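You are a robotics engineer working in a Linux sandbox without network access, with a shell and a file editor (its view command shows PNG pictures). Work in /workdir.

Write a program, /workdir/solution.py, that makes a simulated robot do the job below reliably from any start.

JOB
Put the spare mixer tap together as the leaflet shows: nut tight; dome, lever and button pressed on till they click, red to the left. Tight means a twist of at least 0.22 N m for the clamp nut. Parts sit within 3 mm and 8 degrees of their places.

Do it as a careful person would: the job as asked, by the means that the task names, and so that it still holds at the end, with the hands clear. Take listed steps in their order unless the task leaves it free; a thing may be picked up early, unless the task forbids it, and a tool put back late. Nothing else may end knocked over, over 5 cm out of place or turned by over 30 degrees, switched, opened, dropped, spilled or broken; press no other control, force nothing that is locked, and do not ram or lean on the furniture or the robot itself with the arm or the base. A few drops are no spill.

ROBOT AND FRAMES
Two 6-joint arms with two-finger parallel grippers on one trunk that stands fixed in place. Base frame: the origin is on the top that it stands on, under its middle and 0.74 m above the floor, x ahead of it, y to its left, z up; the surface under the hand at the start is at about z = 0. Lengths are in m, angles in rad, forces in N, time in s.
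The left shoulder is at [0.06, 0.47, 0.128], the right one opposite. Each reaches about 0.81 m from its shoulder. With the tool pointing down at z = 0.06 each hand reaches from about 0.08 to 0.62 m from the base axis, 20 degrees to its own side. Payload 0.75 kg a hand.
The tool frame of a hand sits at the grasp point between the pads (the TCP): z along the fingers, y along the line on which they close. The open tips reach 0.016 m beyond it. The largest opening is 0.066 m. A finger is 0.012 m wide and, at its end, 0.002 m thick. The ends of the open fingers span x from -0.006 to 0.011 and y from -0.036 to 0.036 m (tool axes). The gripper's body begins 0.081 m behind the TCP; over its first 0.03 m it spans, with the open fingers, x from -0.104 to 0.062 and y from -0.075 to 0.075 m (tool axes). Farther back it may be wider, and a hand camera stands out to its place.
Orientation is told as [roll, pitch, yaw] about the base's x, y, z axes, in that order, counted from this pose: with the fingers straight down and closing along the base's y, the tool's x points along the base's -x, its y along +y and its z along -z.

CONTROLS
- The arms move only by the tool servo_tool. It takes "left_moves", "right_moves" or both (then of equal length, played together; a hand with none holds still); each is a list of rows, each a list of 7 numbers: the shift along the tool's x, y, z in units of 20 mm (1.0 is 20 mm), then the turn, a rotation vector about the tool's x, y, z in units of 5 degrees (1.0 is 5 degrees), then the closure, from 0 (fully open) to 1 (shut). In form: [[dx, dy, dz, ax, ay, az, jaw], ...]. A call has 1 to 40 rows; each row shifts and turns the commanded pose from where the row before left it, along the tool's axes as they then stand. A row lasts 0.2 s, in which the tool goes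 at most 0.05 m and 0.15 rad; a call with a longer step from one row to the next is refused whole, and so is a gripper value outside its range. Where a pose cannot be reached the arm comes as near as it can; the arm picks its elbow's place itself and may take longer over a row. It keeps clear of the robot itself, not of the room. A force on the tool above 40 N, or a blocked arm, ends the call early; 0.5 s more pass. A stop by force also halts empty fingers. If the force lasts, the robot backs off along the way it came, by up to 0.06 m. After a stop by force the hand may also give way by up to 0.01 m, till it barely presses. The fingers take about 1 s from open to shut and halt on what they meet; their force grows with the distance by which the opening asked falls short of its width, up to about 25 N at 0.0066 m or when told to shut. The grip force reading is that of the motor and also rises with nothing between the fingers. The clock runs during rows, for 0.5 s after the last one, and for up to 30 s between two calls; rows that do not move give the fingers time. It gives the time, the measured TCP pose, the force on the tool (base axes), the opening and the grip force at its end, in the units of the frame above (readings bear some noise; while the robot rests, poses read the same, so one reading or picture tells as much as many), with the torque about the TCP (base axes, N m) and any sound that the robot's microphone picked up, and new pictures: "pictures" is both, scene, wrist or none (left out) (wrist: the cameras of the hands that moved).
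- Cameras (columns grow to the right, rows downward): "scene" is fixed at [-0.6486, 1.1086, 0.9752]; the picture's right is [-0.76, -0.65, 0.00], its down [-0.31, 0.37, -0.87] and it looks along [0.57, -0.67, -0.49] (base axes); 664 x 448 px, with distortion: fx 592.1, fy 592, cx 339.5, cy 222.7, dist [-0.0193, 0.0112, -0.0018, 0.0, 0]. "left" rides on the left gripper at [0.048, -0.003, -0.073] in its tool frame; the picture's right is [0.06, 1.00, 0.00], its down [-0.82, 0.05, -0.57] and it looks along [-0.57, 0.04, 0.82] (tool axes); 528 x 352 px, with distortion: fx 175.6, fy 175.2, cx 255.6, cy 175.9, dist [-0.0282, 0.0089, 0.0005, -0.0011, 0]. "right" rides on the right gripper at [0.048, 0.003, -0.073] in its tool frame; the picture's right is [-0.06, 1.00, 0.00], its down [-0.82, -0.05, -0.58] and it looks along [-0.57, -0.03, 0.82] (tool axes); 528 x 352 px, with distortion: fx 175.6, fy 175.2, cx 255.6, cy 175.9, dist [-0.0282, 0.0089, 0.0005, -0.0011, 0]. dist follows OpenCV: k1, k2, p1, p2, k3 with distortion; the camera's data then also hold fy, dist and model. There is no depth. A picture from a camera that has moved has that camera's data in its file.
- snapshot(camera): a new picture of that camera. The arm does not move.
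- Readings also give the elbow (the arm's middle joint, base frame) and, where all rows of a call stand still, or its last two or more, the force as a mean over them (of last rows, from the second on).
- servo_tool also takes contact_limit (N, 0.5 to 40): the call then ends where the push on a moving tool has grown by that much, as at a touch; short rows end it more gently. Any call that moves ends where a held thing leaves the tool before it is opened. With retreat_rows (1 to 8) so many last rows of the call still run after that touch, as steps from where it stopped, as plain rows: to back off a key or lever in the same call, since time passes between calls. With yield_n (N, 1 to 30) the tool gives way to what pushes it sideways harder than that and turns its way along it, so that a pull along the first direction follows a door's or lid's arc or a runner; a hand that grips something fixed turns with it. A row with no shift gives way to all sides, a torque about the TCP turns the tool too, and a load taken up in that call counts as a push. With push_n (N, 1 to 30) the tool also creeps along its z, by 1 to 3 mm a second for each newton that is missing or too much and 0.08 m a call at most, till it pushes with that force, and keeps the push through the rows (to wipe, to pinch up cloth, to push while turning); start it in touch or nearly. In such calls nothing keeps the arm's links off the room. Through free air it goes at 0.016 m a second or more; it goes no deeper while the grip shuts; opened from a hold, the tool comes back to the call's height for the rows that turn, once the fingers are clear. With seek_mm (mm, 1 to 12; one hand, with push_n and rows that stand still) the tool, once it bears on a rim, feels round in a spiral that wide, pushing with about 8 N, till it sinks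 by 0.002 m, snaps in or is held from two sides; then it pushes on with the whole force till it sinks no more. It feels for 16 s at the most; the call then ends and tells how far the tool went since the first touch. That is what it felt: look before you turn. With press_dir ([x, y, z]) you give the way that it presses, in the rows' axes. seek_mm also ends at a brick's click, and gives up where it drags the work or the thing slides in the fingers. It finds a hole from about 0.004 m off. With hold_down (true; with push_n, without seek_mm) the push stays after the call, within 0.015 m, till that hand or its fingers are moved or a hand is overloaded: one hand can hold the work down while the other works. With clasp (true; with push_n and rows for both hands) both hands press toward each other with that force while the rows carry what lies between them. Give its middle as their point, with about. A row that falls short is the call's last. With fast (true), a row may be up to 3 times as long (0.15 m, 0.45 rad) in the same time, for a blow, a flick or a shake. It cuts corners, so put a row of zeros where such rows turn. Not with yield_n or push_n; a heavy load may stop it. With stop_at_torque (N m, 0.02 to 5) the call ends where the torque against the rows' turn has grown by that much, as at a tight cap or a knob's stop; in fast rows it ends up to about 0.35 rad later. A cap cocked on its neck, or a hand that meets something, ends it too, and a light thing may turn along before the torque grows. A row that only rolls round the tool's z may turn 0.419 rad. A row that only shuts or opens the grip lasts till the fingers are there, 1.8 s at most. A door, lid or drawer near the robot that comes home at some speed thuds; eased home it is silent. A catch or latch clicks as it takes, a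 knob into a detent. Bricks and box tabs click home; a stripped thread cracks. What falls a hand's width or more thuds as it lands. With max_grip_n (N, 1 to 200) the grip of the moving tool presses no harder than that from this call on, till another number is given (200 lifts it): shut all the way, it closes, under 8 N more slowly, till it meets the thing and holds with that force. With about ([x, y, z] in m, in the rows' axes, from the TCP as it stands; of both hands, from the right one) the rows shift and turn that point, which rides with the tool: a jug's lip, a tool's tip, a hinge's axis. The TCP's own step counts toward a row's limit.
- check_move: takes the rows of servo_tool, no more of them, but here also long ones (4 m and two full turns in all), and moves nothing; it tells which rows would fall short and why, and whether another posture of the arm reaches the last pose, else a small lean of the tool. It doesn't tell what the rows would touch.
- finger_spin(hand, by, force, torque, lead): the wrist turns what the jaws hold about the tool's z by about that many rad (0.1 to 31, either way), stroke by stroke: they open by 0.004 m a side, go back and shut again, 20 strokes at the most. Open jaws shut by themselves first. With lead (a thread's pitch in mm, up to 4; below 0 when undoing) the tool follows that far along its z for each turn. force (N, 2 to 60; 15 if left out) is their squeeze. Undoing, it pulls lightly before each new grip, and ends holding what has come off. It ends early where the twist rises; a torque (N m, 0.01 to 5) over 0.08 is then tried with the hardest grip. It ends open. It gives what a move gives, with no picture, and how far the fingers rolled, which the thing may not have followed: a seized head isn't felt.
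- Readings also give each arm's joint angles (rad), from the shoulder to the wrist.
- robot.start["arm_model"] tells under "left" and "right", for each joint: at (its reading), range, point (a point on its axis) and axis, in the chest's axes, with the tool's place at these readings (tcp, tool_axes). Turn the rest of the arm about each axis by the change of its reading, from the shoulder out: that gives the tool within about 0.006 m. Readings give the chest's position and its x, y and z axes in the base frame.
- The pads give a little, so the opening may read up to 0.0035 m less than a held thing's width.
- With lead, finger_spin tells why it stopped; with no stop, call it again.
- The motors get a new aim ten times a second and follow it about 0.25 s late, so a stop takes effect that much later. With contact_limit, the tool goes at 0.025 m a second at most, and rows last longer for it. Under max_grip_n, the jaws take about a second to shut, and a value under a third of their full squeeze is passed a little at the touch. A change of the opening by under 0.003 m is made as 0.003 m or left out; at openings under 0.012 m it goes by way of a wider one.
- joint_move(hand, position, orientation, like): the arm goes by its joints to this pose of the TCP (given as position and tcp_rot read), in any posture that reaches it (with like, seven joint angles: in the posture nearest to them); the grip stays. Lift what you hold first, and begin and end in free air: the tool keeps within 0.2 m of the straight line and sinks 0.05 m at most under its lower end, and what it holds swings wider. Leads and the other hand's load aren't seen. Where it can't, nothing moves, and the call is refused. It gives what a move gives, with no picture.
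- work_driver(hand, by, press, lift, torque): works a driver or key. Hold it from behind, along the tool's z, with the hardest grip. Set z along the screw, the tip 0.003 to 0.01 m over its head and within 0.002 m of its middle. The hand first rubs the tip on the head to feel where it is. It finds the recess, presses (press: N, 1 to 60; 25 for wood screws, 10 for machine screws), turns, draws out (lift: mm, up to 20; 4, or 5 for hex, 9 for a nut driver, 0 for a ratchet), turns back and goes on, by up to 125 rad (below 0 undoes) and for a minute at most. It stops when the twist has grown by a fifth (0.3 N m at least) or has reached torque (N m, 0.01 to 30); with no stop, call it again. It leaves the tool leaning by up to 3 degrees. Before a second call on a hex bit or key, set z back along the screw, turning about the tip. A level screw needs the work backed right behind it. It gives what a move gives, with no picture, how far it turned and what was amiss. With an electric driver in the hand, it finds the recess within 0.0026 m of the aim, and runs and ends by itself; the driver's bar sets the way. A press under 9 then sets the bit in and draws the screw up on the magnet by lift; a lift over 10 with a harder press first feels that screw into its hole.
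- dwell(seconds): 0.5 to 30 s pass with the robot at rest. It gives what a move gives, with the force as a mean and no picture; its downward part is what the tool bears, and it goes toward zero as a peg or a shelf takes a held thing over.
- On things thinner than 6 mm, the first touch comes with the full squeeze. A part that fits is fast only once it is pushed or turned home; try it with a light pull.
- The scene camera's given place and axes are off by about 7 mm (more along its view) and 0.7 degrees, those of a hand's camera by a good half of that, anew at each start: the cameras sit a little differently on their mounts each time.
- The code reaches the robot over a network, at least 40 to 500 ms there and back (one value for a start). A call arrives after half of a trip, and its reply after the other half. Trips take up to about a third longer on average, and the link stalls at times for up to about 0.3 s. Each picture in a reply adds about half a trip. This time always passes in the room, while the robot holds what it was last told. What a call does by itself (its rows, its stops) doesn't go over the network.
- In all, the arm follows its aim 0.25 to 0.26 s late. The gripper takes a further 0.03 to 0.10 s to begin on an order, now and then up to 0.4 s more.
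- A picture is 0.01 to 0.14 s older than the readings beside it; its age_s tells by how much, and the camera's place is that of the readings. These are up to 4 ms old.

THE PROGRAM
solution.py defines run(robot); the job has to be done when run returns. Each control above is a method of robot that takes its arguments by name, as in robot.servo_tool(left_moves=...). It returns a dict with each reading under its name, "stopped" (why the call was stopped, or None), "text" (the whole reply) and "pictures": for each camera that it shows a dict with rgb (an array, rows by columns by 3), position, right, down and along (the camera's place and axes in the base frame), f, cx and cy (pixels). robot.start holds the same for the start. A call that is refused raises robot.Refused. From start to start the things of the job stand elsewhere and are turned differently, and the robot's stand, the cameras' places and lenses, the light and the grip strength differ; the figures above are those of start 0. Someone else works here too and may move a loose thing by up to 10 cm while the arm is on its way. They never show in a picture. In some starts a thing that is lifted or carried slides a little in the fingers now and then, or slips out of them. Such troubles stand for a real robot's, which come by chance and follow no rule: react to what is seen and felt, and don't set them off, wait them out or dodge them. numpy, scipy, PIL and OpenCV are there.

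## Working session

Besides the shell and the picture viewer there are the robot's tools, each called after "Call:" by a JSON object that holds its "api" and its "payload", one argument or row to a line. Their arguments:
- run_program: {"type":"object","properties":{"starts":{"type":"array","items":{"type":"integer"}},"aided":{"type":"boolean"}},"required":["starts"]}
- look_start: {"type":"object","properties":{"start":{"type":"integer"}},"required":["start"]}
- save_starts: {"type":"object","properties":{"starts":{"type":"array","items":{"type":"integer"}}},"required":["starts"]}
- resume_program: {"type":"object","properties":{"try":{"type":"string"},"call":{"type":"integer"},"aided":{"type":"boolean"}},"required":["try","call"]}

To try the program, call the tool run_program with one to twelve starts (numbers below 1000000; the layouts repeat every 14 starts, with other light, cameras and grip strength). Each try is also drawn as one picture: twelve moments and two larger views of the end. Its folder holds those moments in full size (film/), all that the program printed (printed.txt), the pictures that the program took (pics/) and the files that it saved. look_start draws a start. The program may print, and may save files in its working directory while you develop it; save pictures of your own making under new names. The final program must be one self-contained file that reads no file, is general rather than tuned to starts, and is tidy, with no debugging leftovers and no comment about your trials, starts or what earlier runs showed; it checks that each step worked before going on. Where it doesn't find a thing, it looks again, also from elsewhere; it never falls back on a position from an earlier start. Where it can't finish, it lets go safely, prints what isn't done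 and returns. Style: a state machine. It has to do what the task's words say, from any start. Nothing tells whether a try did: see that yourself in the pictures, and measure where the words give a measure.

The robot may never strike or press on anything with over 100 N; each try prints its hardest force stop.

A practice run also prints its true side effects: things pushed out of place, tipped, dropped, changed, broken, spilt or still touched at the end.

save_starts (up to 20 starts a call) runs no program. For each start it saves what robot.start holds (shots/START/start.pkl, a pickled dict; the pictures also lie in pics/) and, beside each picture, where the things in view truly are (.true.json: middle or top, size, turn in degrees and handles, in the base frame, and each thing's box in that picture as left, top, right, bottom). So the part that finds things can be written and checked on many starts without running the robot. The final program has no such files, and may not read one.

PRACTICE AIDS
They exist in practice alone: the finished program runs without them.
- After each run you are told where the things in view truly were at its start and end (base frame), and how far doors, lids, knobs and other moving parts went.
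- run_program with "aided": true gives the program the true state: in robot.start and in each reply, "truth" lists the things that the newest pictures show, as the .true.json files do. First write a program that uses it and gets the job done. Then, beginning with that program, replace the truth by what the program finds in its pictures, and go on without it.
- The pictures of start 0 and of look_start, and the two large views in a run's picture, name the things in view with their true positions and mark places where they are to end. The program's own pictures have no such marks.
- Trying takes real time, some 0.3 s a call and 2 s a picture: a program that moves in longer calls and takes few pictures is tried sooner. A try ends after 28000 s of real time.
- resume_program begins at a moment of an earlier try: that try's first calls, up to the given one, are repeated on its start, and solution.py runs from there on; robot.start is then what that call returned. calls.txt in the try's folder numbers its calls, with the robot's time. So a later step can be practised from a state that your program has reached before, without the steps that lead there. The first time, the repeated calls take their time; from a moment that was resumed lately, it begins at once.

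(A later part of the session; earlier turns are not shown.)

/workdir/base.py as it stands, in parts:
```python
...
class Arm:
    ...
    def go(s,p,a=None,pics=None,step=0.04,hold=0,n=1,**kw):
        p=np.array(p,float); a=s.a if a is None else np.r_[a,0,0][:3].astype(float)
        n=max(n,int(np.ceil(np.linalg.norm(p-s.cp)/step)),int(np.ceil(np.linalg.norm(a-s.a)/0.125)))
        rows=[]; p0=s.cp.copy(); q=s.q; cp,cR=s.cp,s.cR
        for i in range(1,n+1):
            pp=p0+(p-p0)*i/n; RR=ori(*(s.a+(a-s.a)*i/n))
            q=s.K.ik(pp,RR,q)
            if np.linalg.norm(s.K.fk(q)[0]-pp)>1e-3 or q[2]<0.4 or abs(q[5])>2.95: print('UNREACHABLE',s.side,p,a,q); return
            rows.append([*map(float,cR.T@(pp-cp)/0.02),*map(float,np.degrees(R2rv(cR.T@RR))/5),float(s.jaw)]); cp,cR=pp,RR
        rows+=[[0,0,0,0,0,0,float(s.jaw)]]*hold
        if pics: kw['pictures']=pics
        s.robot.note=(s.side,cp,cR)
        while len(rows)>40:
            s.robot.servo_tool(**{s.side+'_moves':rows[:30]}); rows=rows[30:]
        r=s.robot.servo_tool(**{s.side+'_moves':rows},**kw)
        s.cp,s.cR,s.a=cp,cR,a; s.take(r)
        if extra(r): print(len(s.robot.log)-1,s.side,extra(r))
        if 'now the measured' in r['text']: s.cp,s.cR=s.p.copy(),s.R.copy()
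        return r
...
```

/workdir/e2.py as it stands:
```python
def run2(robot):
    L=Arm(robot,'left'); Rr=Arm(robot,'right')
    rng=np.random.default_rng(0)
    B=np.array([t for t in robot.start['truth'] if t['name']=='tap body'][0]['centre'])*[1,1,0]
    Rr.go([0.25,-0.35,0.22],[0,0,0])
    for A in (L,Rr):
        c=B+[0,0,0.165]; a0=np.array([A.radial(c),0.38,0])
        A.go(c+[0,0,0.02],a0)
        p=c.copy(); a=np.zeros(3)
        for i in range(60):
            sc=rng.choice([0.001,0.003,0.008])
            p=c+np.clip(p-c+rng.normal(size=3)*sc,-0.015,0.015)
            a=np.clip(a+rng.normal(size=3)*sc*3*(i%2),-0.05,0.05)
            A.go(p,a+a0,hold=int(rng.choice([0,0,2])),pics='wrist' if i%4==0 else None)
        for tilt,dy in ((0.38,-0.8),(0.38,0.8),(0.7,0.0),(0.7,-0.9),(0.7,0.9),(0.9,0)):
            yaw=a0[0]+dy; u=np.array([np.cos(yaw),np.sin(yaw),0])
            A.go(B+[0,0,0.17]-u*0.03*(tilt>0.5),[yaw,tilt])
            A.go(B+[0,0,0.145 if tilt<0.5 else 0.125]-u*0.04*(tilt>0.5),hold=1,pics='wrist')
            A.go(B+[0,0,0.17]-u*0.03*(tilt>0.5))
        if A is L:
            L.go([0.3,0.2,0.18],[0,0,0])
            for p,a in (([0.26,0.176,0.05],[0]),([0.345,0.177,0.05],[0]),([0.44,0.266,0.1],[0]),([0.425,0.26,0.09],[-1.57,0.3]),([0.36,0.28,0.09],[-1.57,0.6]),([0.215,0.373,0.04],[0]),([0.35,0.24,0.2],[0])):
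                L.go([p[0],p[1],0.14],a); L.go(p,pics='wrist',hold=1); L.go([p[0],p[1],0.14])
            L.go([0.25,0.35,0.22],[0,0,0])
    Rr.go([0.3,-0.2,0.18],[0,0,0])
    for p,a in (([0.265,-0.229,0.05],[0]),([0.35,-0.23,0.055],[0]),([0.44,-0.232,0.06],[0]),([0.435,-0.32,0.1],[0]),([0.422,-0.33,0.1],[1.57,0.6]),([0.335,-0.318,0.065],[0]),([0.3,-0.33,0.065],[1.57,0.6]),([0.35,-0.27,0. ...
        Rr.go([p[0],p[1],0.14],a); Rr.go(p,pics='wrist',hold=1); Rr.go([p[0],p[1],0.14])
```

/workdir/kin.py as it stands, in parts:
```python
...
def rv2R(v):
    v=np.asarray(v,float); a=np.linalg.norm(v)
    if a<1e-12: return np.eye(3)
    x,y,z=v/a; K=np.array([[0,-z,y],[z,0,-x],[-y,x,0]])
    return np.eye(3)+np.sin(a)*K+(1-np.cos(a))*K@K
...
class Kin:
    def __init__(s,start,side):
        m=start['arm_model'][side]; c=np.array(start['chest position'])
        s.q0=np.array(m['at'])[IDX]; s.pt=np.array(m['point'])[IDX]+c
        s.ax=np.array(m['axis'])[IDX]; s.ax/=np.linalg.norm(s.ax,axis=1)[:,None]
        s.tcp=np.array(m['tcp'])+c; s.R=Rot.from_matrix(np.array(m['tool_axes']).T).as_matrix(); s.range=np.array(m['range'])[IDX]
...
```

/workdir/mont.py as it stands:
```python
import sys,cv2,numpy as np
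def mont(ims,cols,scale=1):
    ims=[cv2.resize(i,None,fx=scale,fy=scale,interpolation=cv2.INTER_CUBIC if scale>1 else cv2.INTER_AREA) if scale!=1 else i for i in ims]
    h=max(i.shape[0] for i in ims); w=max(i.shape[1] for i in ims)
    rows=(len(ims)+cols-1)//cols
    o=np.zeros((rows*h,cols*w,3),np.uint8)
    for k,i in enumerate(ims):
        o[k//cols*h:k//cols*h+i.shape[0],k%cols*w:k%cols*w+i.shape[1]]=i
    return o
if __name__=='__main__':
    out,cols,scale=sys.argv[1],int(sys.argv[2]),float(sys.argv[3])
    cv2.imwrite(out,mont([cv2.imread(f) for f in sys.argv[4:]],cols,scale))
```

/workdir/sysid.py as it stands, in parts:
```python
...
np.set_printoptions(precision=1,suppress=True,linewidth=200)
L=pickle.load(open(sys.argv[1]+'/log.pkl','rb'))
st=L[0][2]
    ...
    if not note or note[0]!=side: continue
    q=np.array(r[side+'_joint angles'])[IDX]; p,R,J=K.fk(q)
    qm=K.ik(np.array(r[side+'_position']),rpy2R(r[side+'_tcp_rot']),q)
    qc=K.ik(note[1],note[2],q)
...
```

View /workdir/v/a.png

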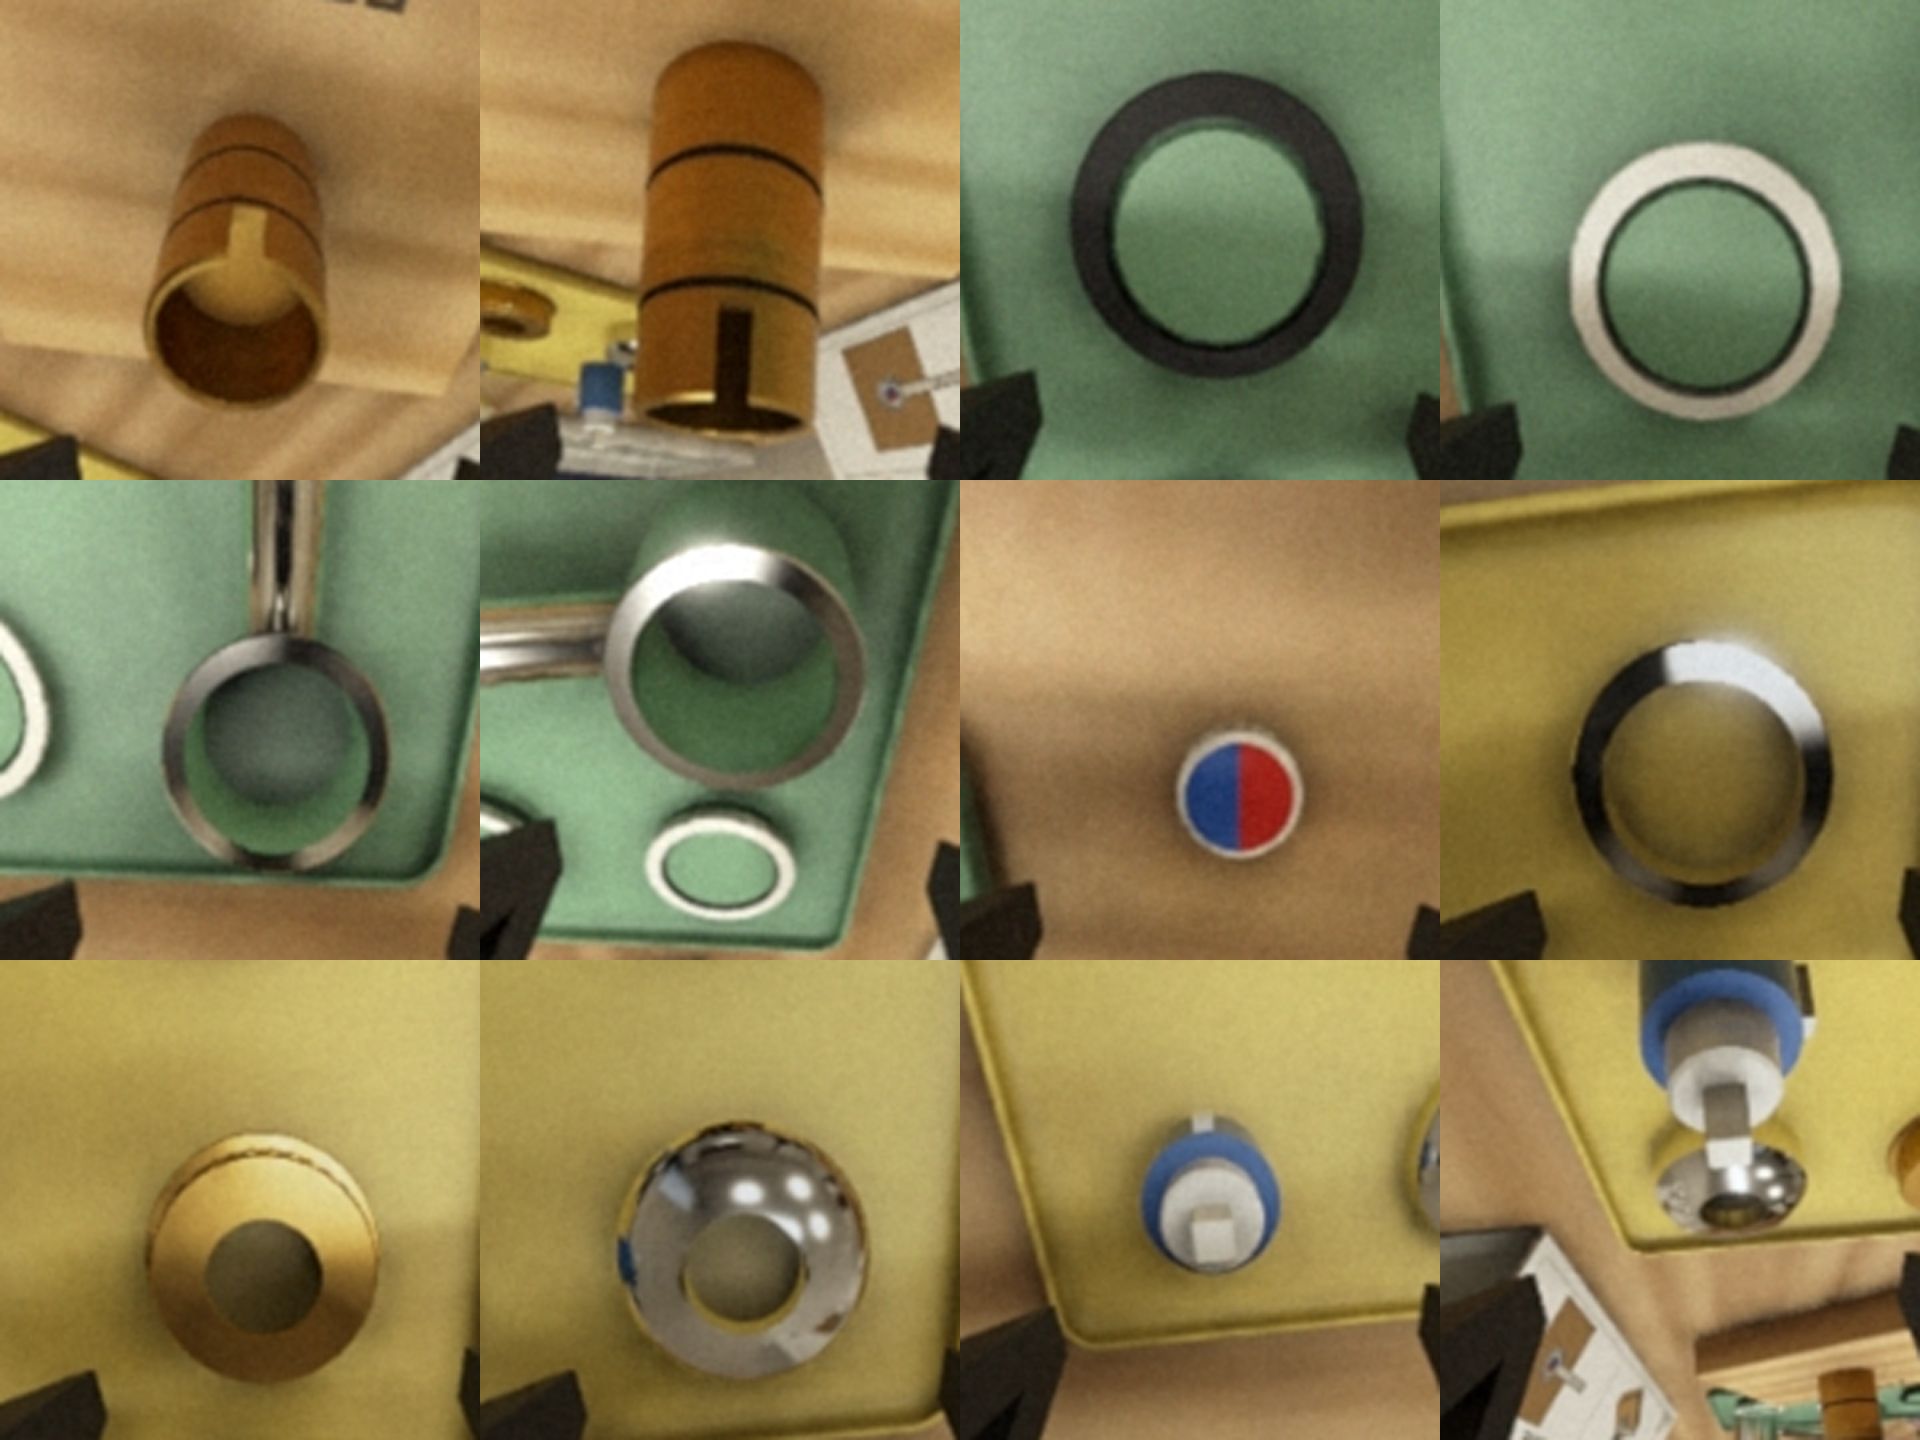

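View /workdir/v/b.png

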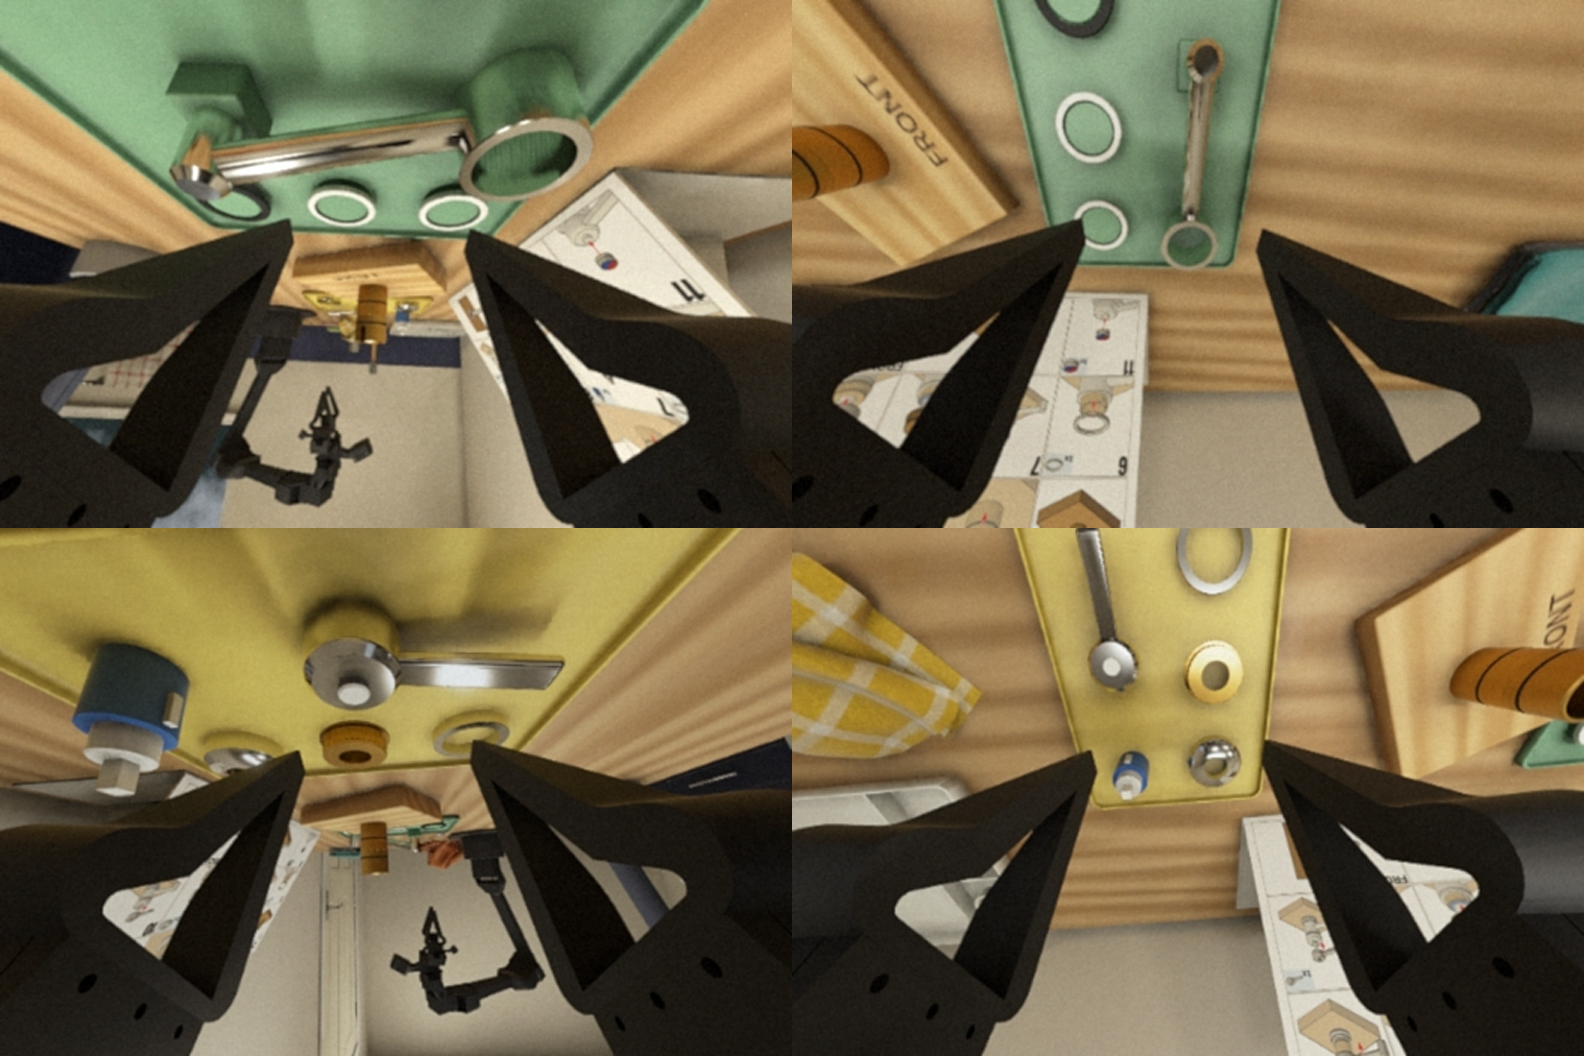

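```bash
cd /workdir; cat > ef.py <<'E'
import numpy as np,cv2,pickle
from kin import *
class Shot:
    def __init__(s,pic):
        s.rgb=pic['rgb']; s.pic=pic
        s.C=np.array(pic['position'],float); s.R=Rot.from_matrix(np.array([pic['right'],pic['down'],pic['along']]).T).as_matrix()
        s.f=np.array([pic['f'],pic['fy']]); s.c=np.array([pic['cx'],pic['cy']]); s.d=pic['dist']
        s.img=cv2.GaussianBlur(s.rgb.astype(np.float32),(0,0),0.7)
        g=s.img+8; s.chroma=(np.log(g)-np.log(g).mean(2,keepdims=True))*150
        dark=(cv2.GaussianBlur(s.rgb,(0,0),1.5).max(2)<62).astype(np.uint8); dark[:135]=0
        dark[200:290,:45]=1; dark[200:290,-45:]=1
        n,lab=cv2.connectedComponents(cv2.morphologyEx(dark,cv2.MORPH_OPEN,np.ones((5,5),np.uint8)))
        s.mask=cv2.dilate(np.isin(lab,[l for l in (lab[-3,3],lab[-3,-3],lab[240,5],lab[240,-5]) if l]).astype(np.uint8),np.ones((9,9),np.uint8))>0
    def px(s,Pc,fs=1.0):
        z=np.maximum(Pc[:,2],1e-3); x=Pc[:,0]/z; y=Pc[:,1]/z; r2=np.minimum(x*x+y*y,6); k1,k2,p1,p2,k3=s.d
        g=1+k1*r2+k2*r2*r2
        return np.c_[x*g+2*p1*x*y+p2*(r2+2*x*x),y*g+p1*(r2+2*y*y)+2*p2*x*y]*s.f*fs+s.c
    def proj(s,P,C=None,R=None,fs=1.0):
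        return s.px((np.atleast_2d(P)-(s.C if C is None else C))@(s.R if R is None else R),fs)
    def ok(s,uv):
        h,w=s.mask.shape; m=(uv[:,0]>4)&(uv[:,0]<w-5)&(uv[:,1]>4)&(uv[:,1]<h-5)
        i=np.clip(uv,0,[w-1,h-1]).astype(int)
        return m&~s.mask[i[:,1],i[:,0]]
    def edges(s,uv,n,reach,kind):
        t=np.arange(-reach-2,reach+2.01,0.5); tan=np.c_[-n[:,1],n[:,0]]
        img=s.chroma if kind=='c' else s.img
        pr=0
        for k in (-1,0,1):
            X=(uv[:,None]+k*tan[:,None]+t[None,:,None]*n[:,None]).astype(np.float32)
            pr=pr+cv2.remap(img,X[...,0],X[...,1],cv2.INTER_CUBIC,borderMode=cv2.BORDER_REPLICATE)/3
        if kind=='r':
            l=pr.sum(2)/1.7; g=np.maximum(0,(l[:,:-8]+l[:,8:])/2-l[:,4:-4]); t=t[4:-4]
        else:
            g=np.linalg.norm(pr[:,2:]-pr[:,:-2],axis=2); t=t[1:-1]
        peak=(g[:,1:-1]>=g[:,2:])&(g[:,1:-1]>g[:,:-2])
        sc=np.sqrt(g[:,1:-1])*peak*np.exp(-0.5*(t[1:-1]/(0.7*reach))**2)
        i=sc.argmax(1)+1; a=np.arange(len(uv)); l,m,r=g[a,i-1],g[a,i],g[a,i+1]
        off=t[i]+0.5*np.clip(0.5*(l-r)/(l-2*m+r-1e-9),-1,1)
        return off,m*(sc.max(1)>0)
def circle(r,z,n=48):
    a=(np.arange(n)+.5)*2*np.pi/n
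    return np.c_[r*np.cos(a),r*np.sin(a),np.full(n,z)],np.c_[-np.sin(a),np.cos(a),np.zeros(n)]
def line(a,b,n=12):
    a=np.array(a,float);b=np.array(b,float); t=(np.arange(n)+1)/(n+1)
    return a+t[:,None]*(b-a),np.tile((b-a)/np.linalg.norm(b-a),(n,1))
def flanks(r,z0,z1,eye,n=10):
    a=np.arctan2(eye[1],eye[0]); b=np.arccos(min(0.999,r/np.hypot(eye[0],eye[1])))
    L=[line([r*np.cos(a+k*b),r*np.sin(a+k*b),z0],[r*np.cos(a+k*b),r*np.sin(a+k*b),z1],n) for k in (-1,1)]
    return np.vstack([l[0] for l in L]),np.vstack([l[1] for l in L])
def hidden(P,eye,tubes,e=3e-4):
    out=np.zeros(len(P),bool); D=eye-P
    for ri,ro,z0,z1 in tubes:
        dz=np.where(np.abs(D[:,2])<1e-9,1e-9,D[:,2]); a=(z0+e-P[:,2])/dz; b=(z1-e-P[:,2])/dz
        t0=np.maximum(np.minimum(a,b),0); t1=np.minimum(np.maximum(a,b),1)
        tm=np.clip(-(P[:,:2]*D[:,:2]).sum(1)/(D[:,:2]**2).sum(1),t0,t1)
        rho=lambda t:np.linalg.norm(P[:,:2]+t[:,None]*D[:,:2],axis=1)
        out|=(t1>t0)&(rho(tm)<ro-e)&(np.maximum(rho(t0),rho(t1))>ri+e)
    return out
E
cat > ba1.py <<'E'
import sys
from ef import *
from mont import mont
from scipy.optimize import least_squares
np.set_printoptions(precision=2,suppress=True,linewidth=200)
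run=sys.argv[1]
L=pickle.load(open(run+'/log.pkl','rb'))
tr={}
for t in L[0][2]['truth']:
    if 'yaw' in t: tr.setdefault(t['name'],[]).append(t)
def pose(n,k=0): t=tr[n][k]; return [t['centre'][0],t['centre'][1],np.radians(t['yaw'])]
S=dict(br=.0205,bi=.018,bh=.028,o1=.057,o2=.084,sw=.004,sz=.088,bx=0,by=0,th=.012,tb=0.0,tt=0.0,si=.021,ri=.021,fs=1.0,so=.027,ro=.0255)
P0={'body':pose('tap body'),'green':pose('green tray'),'yellow':pose('yellow tray'),'seal':pose('base seal'),'r1':pose('bearing ring'),'r2':pose('bearing ring',1)}
def model(name,S,eye):
    E=[]
    if name=='body':
        o=np.array([S['bx'],S['by'],0]); e=eye-o; tub=[(S['bi'],S['br'],0,.108)]
        for (P,T),k in ((circle(S['br'],.108),'e'),(circle(S['bi'],.108),'e'),(circle(S['br'],S['bh']),'e'),(circle(S['br'],S['o1']),'r'),(circle(S['br'],S['o2']),'r'),(flanks(S['br'],S['bh'],.108,e,16),'e')):
            E.append((P+o,T,k,~hidden(P,e,tub)&~((P[:,2]>.1)&(P[:,1]<0)&(np.abs(P[:,0])<.006))))
        for sx in (-1,1):
            y=-np.sqrt(S['br']**2-S['sw']**2); P,T=line([sx*S['sw'],y,S['sz']],[sx*S['sw'],y,.108],6); E.append((P+o,T,'e',~hidden(P,e,tub)))
        P,T=line([-S['sw'],y,S['sz']],[S['sw'],y,S['sz']],3); E.append((P+o,T,'e',~hidden(P,e,tub)))
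        c=[(-.09,-.07),(.09,-.07),(.09,.07),(-.09,.07)]
        for i in range(4):
            P,T=line([*c[i],S['bh']],[*c[(i+1)%4],S['bh']],24); E.append((P,T,'e',~hidden(P-o,e,tub,-.003)))
    elif name in('green','yellow'):
        c=np.array([(-.1,-.14),(.1,-.14),(.1,.14),(-.1,.14)])
        for i in range(4):
            a,b=c[i],c[(i+1)%4]; d=(b-a)/np.linalg.norm(b-a); n=np.array([d[1],-d[0]])
            near=(eye[:2]-a)@n>0; z=0 if near else S['th']; ins=S['tb'] if near else S['tt']
            P,T=line([*(a+d*.015-n*ins),z],[*(b-d*.015-n*ins),z],24); E.append((P,T,'c',np.ones(24,bool)))
    else:
        ri,ro,z1=(S['si'],S['so'],.016) if name=='seal' else (S['ri'],S['ro'],.017); tub=[(ri,ro,.012,z1)]
        P,T=circle(ro,z1,32); far=(P[:,:2]*(eye-P)[:,:2]).sum(1)<0; E.append((P,T,'e',far))
        P,T=circle(ro,.012,32); E.append((P,T,'e',~far))
        P,T=circle(ri,z1,32); far=(P[:,:2]*(eye-P)[:,:2]).sum(1)<0; E.append((P,T,'e',~far))
    return E
def world(name,S,po,C):
    R=rv2R([0,0,po[2]]); o=np.array([po[0],po[1],0]); return [(P@R.T+o,T@R.T,k,v) for P,T,k,v in model(name,S,R.T@(C-o))]
shots=[]
for i,(n,k,r,note) in enumerate(L):
    for c,p in (r.get('pictures') or {}).items():
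        if c!='scene': s=Shot(p); s.i=i; s.side=c; s.x=np.zeros(6); s.r=r; shots.append(s)
def cam(s,x): return s.C+x[:3],rv2R(x[3:])@s.R
def pts(s,x,S,PO):
    C,R=cam(s,x); E=[e for n in PO for e in world(n,S,PO[n],C)]
    return np.vstack([e[0] for e in E]),np.vstack([e[1] for e in E]),np.concatenate([[e[2]]*len(e[0]) for e in E]),np.concatenate([e[3] for e in E]),C,R
def match(s,S,PO,reach):
    P,T,K,V,C,R=pts(s,s.x,S,PO); uv=s.proj(P,C,R,S['fs']); t=s.proj(P+T*1e-4,C,R,S['fs'])-uv; t/=np.linalg.norm(t,axis=1)[:,None]+1e-12; n=np.c_[t[:,1],-t[:,0]]
    V=V&s.ok(uv)&((P-C)@R[:,2]>.03)
    if s.side=='left' or True: V&=~(hidden(P-[*PO['body'][:2],0],C-[*PO['body'][:2],0],[(0,.024,0,.11)])&(np.linalg.norm(P[:,:2]-PO['body'][:2],axis=1)>.03))
    off=np.zeros(len(P)); g=np.zeros(len(P))
    for k in 'ecr':
        m=V&(K==k)
        if m.any(): off[m],g[m]=s.edges(uv[m],n[m],reach,k)
    V&=g>4; s.V=V; s.tgt=(uv+off[:,None]*n)[V]; s.n=n[V]; s.w=np.minimum(g[V]/15,1)
def res(s,x,S,PO):
    P,T,K,V,C,R=pts(s,x,S,PO); return ((s.proj(P[s.V],C,R,S['fs'])-s.tgt)*s.n).sum(1)
def jac(s,S,PO):
    r=res(s,s.x,S,PO); return r,np.array([(res(s,s.x+1e-6*e,S,PO)-r)/1e-6 for e in np.eye(6)]).T
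PW=np.diag(1/np.array([.01]*3+[.06]*3)**2)
def init(s):
    # start from the true boxes
    tt=[t for t in s.r['truth'] if 'size' in t]
    P,T,K,V,C,R=pts(s,s.x,S,P0)
def fitcam(s,reaches):
    for reach in reaches:
        match(s,S,P0,reach)
        for it in range(2):
            r,J=jac(s,S,P0); w=s.w/(1+(r/(reach/5))**2)
            s.x=s.x-np.linalg.solve(J.T@(J*w[:,None])+PW,J.T@(w*r)+PW@s.x)
    r=res(s,s.x,S,P0); return (s.w/(1+(r/.5)**2)).sum()
last={}
for s in shots:
    best=None
    for x0 in [last.get(s.side,np.zeros(6)),np.zeros(6)]+[np.r_[0,0,0,a,b,0] for a,b in ((.05,0),(-.05,0),(0,.05),(0,-.05))]:
        s.x=x0.copy(); sc=fitcam(s,(10,8,6,4,3,2))
        if best is None or sc>best[0]: best=(sc,s.x.copy())
    s.x=best[1]; last[s.side]=s.x
keys=list(S); pk=[(n,i) for n in P0 for i in range(3)]; Pp={n:list(v) for n,v in P0.items()}; S0=dict(S)
for reach in (4,3,2.5,2,2,1.5):
    n=len(keys)+len(pk); H=np.zeros((n,n)); b=np.zeros(n); keep=[]
    for s in shots:
        match(s,S,P0,reach); r,J=jac(s,S,P0); w=s.w/(1+(r/(reach/5))**2); G=[]
        for k in keys: G.append((res(s,s.x,{**S,k:S[k]+1e-6},P0)-r)/1e-6)
        for nm,i in pk:
            p=list(P0[nm]); p[i]+=1e-6; G.append((res(s,s.x,S,{**P0,nm:p})-r)/1e-6)
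        G=np.array(G).T; A=np.linalg.inv(J.T@(J*w[:,None])+PW); B=J.T@(G*w[:,None]); g=J.T@(w*r)+PW@s.x
        H+=G.T@(G*w[:,None])-B.T@A@B; b+=G.T@(w*r)-B.T@A@g; keep.append((A,B,g))
    pw=np.r_[[1/.01**2]*len(keys),[1/(.0001 if i<2 else .002)**2 for _,i in pk]]; dv=np.r_[[S[k]-S0[k] for k in keys],[P0[nm][i]-Pp[nm][i] for nm,i in pk]]
    d=-np.linalg.solve(H+np.diag(pw),b+pw*dv)
    for k,v in zip(keys,d): S[k]+=v
    for (nm,i),v in zip(pk,d[len(keys):]): P0[nm][i]+=v
    for s,(A,B,g) in zip(shots,keep): s.x=s.x-A@(g+B@d)
print({k:round(v*1e3,2) for k,v in S.items()}); print({n:((np.array(P0[n])-Pp[n])*1e3).round(1).tolist() for n in P0})
ims=[];out=[]
for s in shots:
    match(s,S,P0,2); r,J=jac(s,S,P0); w=s.w/(1+(r/.5)**2); cov=np.linalg.inv(J.T@(J*w[:,None])+PW)
    print(s.i,s.side[0],'mm',s.x[:3]*1e3,'deg',np.degrees(s.x[3:]),'n',int(w.sum()),'med',np.median(np.abs(r)).round(2))
    P,T,K,V,C,R=pts(s,s.x,S,P0); out.append((s.i,s.side,C,R,s.C,s.R,cov,s.r[s.side+'_joint angles'],s.r[s.side+'_position'],s.r[s.side+'_tcp_rot']))
    im=cv2.resize(s.rgb[...,::-1],None,fx=2,fy=2,interpolation=cv2.INTER_CUBIC)
    for u in s.proj(P[s.V],C,R,S['fs']): cv2.circle(im,(int(u[0]*2+1),int(u[1]*2+1)),1,(255,0,255),-1)
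    ims.append(im)
pickle.dump((out,S,P0),open(run+'/ba.pkl','wb'))
cv2.imwrite('v/a.png',mont([ims[i] for i in (3,19,23,40)],2))
E
time python3 ba1.py runs/004_start0
```

```text
{'br': np.float64(20.81), 'bi': np.float64(18.35), 'bh': np.float64(30.28), 'o1': np.float64(55.44), 'o2': np.float64(83.84), 'sw': np.float64(3.47), 'sz': np.float64(86.27), 'bx': np.float64(-0.4), 'by': np.float64(-0.15), 'th': np.float64(10.31), 'tb': np.float64(5.23), 'tt': np.float64(0.17), 'si': np.float64(20.99), 'ri': np.float64(21.5), 'fs': np.float64(994.37), 'so': np.float64(27.28), 'ro': np.float64(25.75)}
{'body': [0.1, -0.1, -3.4], 'green': [-0.1, 0.0, -3.2], 'yellow': [-0.0, 0.0, -0.2], 'seal': [-0.0, -0.1, 0.0], 'r1': [-0.0, 0.2, -0.0], 'r2': [0.1, 0.0, -0.0]}
0 r mm [-0.89 -3.8   6.39] deg [ 1.04  3.09 -1.66] n 342 med 0.22
0 l mm [ 2.24  7.13 -0.47] deg [ 0.89  1.25 -0.36] n 328 med 0.29
3 l mm [ 6.03  7.44 -0.67] deg [ 1.42  1.16 -0.24] n 225 med 0.23
7 l mm [ 6.25  7.18 -0.55] deg [ 1.46  1.1  -0.26] n 228 med 0.23
11 l mm [ 6.19  6.94 -0.41] deg [ 1.43  1.16 -0.24] n 216 med 0.26
15 l mm [ 6.29  7.05 -1.24] deg [ 1.32  1.19 -0.26] n 214 med 0.25
19 l mm [ 6.23  7.16 -1.11] deg [ 1.36  1.19 -0.27] n 213 med 0.26
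23 l mm [ 5.88  6.98 -0.9 ] deg [ 1.39  1.17 -0.32] n 208 med 0.3
27 l mm [ 5.88  7.26 -1.42] deg [ 1.19  1.06 -0.35] n 214 med 0.27
31 l mm [ 6.05  6.98 -0.74] deg [ 1.39  1.2  -0.33] n 207 med 0.28
35 l mm [ 5.97  6.99 -0.98] deg [ 1.37  1.21 -0.33] n 215 med 0.27
39 l mm [ 6.17  7.13 -0.95] deg [ 1.32  1.21 -0.31] n 215 med 0.26
43 l mm [ 5.91  7.12 -1.41] deg [ 1.22  1.   -0.41] n 207 med 0.29
47 l mm [ 6.45  7.18 -1.18] deg [ 1.31  1.18 -0.34] n 216 med 0.25
51 l mm [ 6.3   7.11 -0.82] deg [ 1.33  1.21 -0.32] n 212 med 0.27
55 l mm [ 6.66  6.94 -0.48] deg [ 1.44  1.24 -0.3 ] n 210 med 0.27
59 l mm [ 6.58  7.38 -0.89] deg [ 1.42  1.12 -0.27] n 215 med 0.22
64 l mm [ 8.41  5.23 -1.11] deg [ 1.44  1.16 -0.85] n 200 med 0.3
67 l mm [ 4.63  6.38 -1.4 ] deg [1.33 0.94 0.23] n 217 med 0.38
70 l mm [ 5.89  6.86 -4.22] deg [ 1.47  1.06 -0.31] n 204 med 0.24
73 l mm [ 7.    3.69 -3.04] deg [ 0.51  1.29 -1.32] n 189 med 0.3
76 l mm [ 6.46  7.08 -3.14] deg [1.22 0.   0.48] n 230 med 0.35
79 l mm [ 5.47  5.41 -5.04] deg [ 1.43  1.03 -0.43] n 202 med 0.25
83 l mm [ 3.19  4.36 -2.06] deg [ 1.45  1.2  -0.29] n 135 med 0.27
86 l mm [ 1.87  4.54 -1.74] deg [ 0.88  1.37 -0.1 ] n 70 med 0.53
89 l mm [ 3.06  5.61 -3.05] deg [-0.06  2.19 -0.76] n 71 med 0.24
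92 l mm [ 5.54  3.11 -3.02] deg [ 0.62  1.94 -0.72] n 281 med 0.29
95 l mm [ 6.05 -1.26 -3.82] deg [-0.18  1.73 -1.3 ] n 333 med 0.35
98 l mm [ 4.34 -0.67 -7.59] deg [ 0.63  0.97 -0.23] n 37 med 0.35
101 l mm [ 2.9   5.43 -2.68] deg [ 0.65  1.72 -0.45] n 197 med 0.28
105 r mm [-0.08 -7.39  2.45] deg [ 1.03  3.31 -2.06] n 297 med 0.26
109 r mm [ 0.04 -7.37  2.92] deg [ 0.96  3.35 -1.94] n 294 med 0.28
113 r mm [ 0.   -7.55  3.01] deg [ 0.98  3.3  -2.33] n 249 med 0.3
117 r mm [-0.12 -7.39  2.73] deg [ 1.07  3.32 -2.32] n 255 med 0.29
121 r mm [ 0.13 -7.33  2.77] deg [ 0.92  3.36 -2.14] n 283 med 0.29
125 r mm [ 0.06 -7.11  3.28] deg [ 0.99  3.29 -2.03] n 272 med 0.33
129 r mm [-0.06 -7.23  3.4 ] deg [ 0.89  3.32 -1.98] n 292 med 0.28
133 r mm [ 0.02 -7.06  3.08] deg [ 0.89  3.33 -2.28] n 260 med 0.31
137 r mm [ 0.33 -7.06  3.34] deg [ 0.82  3.35 -2.11] n 273 med 0.3
141 r mm [ 0.14 -7.24  2.76] deg [ 0.93  3.32 -2.3 ] n 256 med 0.3
145 r mm [-0.21 -7.21  2.76] deg [ 0.96  3.29 -2.08] n 285 med 0.29
149 r mm [-0.   -7.37  3.07] deg [ 1.    3.27 -1.87] n 296 med 0.31
153 r mm [-0.46 -7.18  3.1 ] deg [ 0.93  3.27 -1.87] n 291 med 0.32
157 r mm [ 0.04 -7.04  3.14] deg [ 0.93  3.34 -1.92] n 298 med 0.28
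161 r mm [-0.1  -7.18  2.68] deg [ 1.    3.3  -2.09] n 277 med 0.29
166 r mm [-0.96 -4.61  3.53] deg [ 0.52  3.07 -2.3 ] n 248 med 0.32
169 r mm [ 3.65 -8.17  2.91] deg [ 1.26  3.61 -1.36] n 240 med 0.36
172 r mm [-0.03 -7.65  0.83] deg [ 1.04  3.42 -3.14] n 237 med 0.31
175 r mm [-0.77 -5.44 -0.43] deg [ 0.42  2.53 -3.37] n 239 med 0.38
178 r mm [ 5.33 -8.61  2.61] deg [ 2.32  3.44 -1.43] n 223 med 0.38
181 r mm [ -1.81 -13.81  -8.08] deg [ 5.13  2.91 -3.53] n 144 med 0.65
185 r mm [-1.85  2.81  3.6 ] deg [ 0.64  2.35 -3.3 ] n 54 med 0.24
188 r mm [14.62 -4.22  9.27] deg [ 2.67  2.61 -3.18] n 32 med 0.17
191 r mm [-1.7  -4.35  8.81] deg [ 2.86  2.35 -2.49] n 24 med 0.18
194 r mm [-1.85 -3.08  7.22] deg [ 2.37  1.93 -2.68] n 37 med 0.06
197 r mm [ 2.84 -7.62  7.72] deg [ 2.26  1.86 -2.45] n 219 med 0.48
200 r mm [-3.54 -1.58  6.65] deg [ 1.98  2.18 -3.18] n 38 med 0.07
203 r mm [ 1.18 -9.04  6.92] deg [ 2.36  2.37 -2.88] n 273 med 0.41
206 r mm [-2.6  -2.29  8.33] deg [ 1.33  2.49 -2.06] n 192 med 0.17
real	1m19.559s
user	1m27.362s
sys	0m0.415s
```

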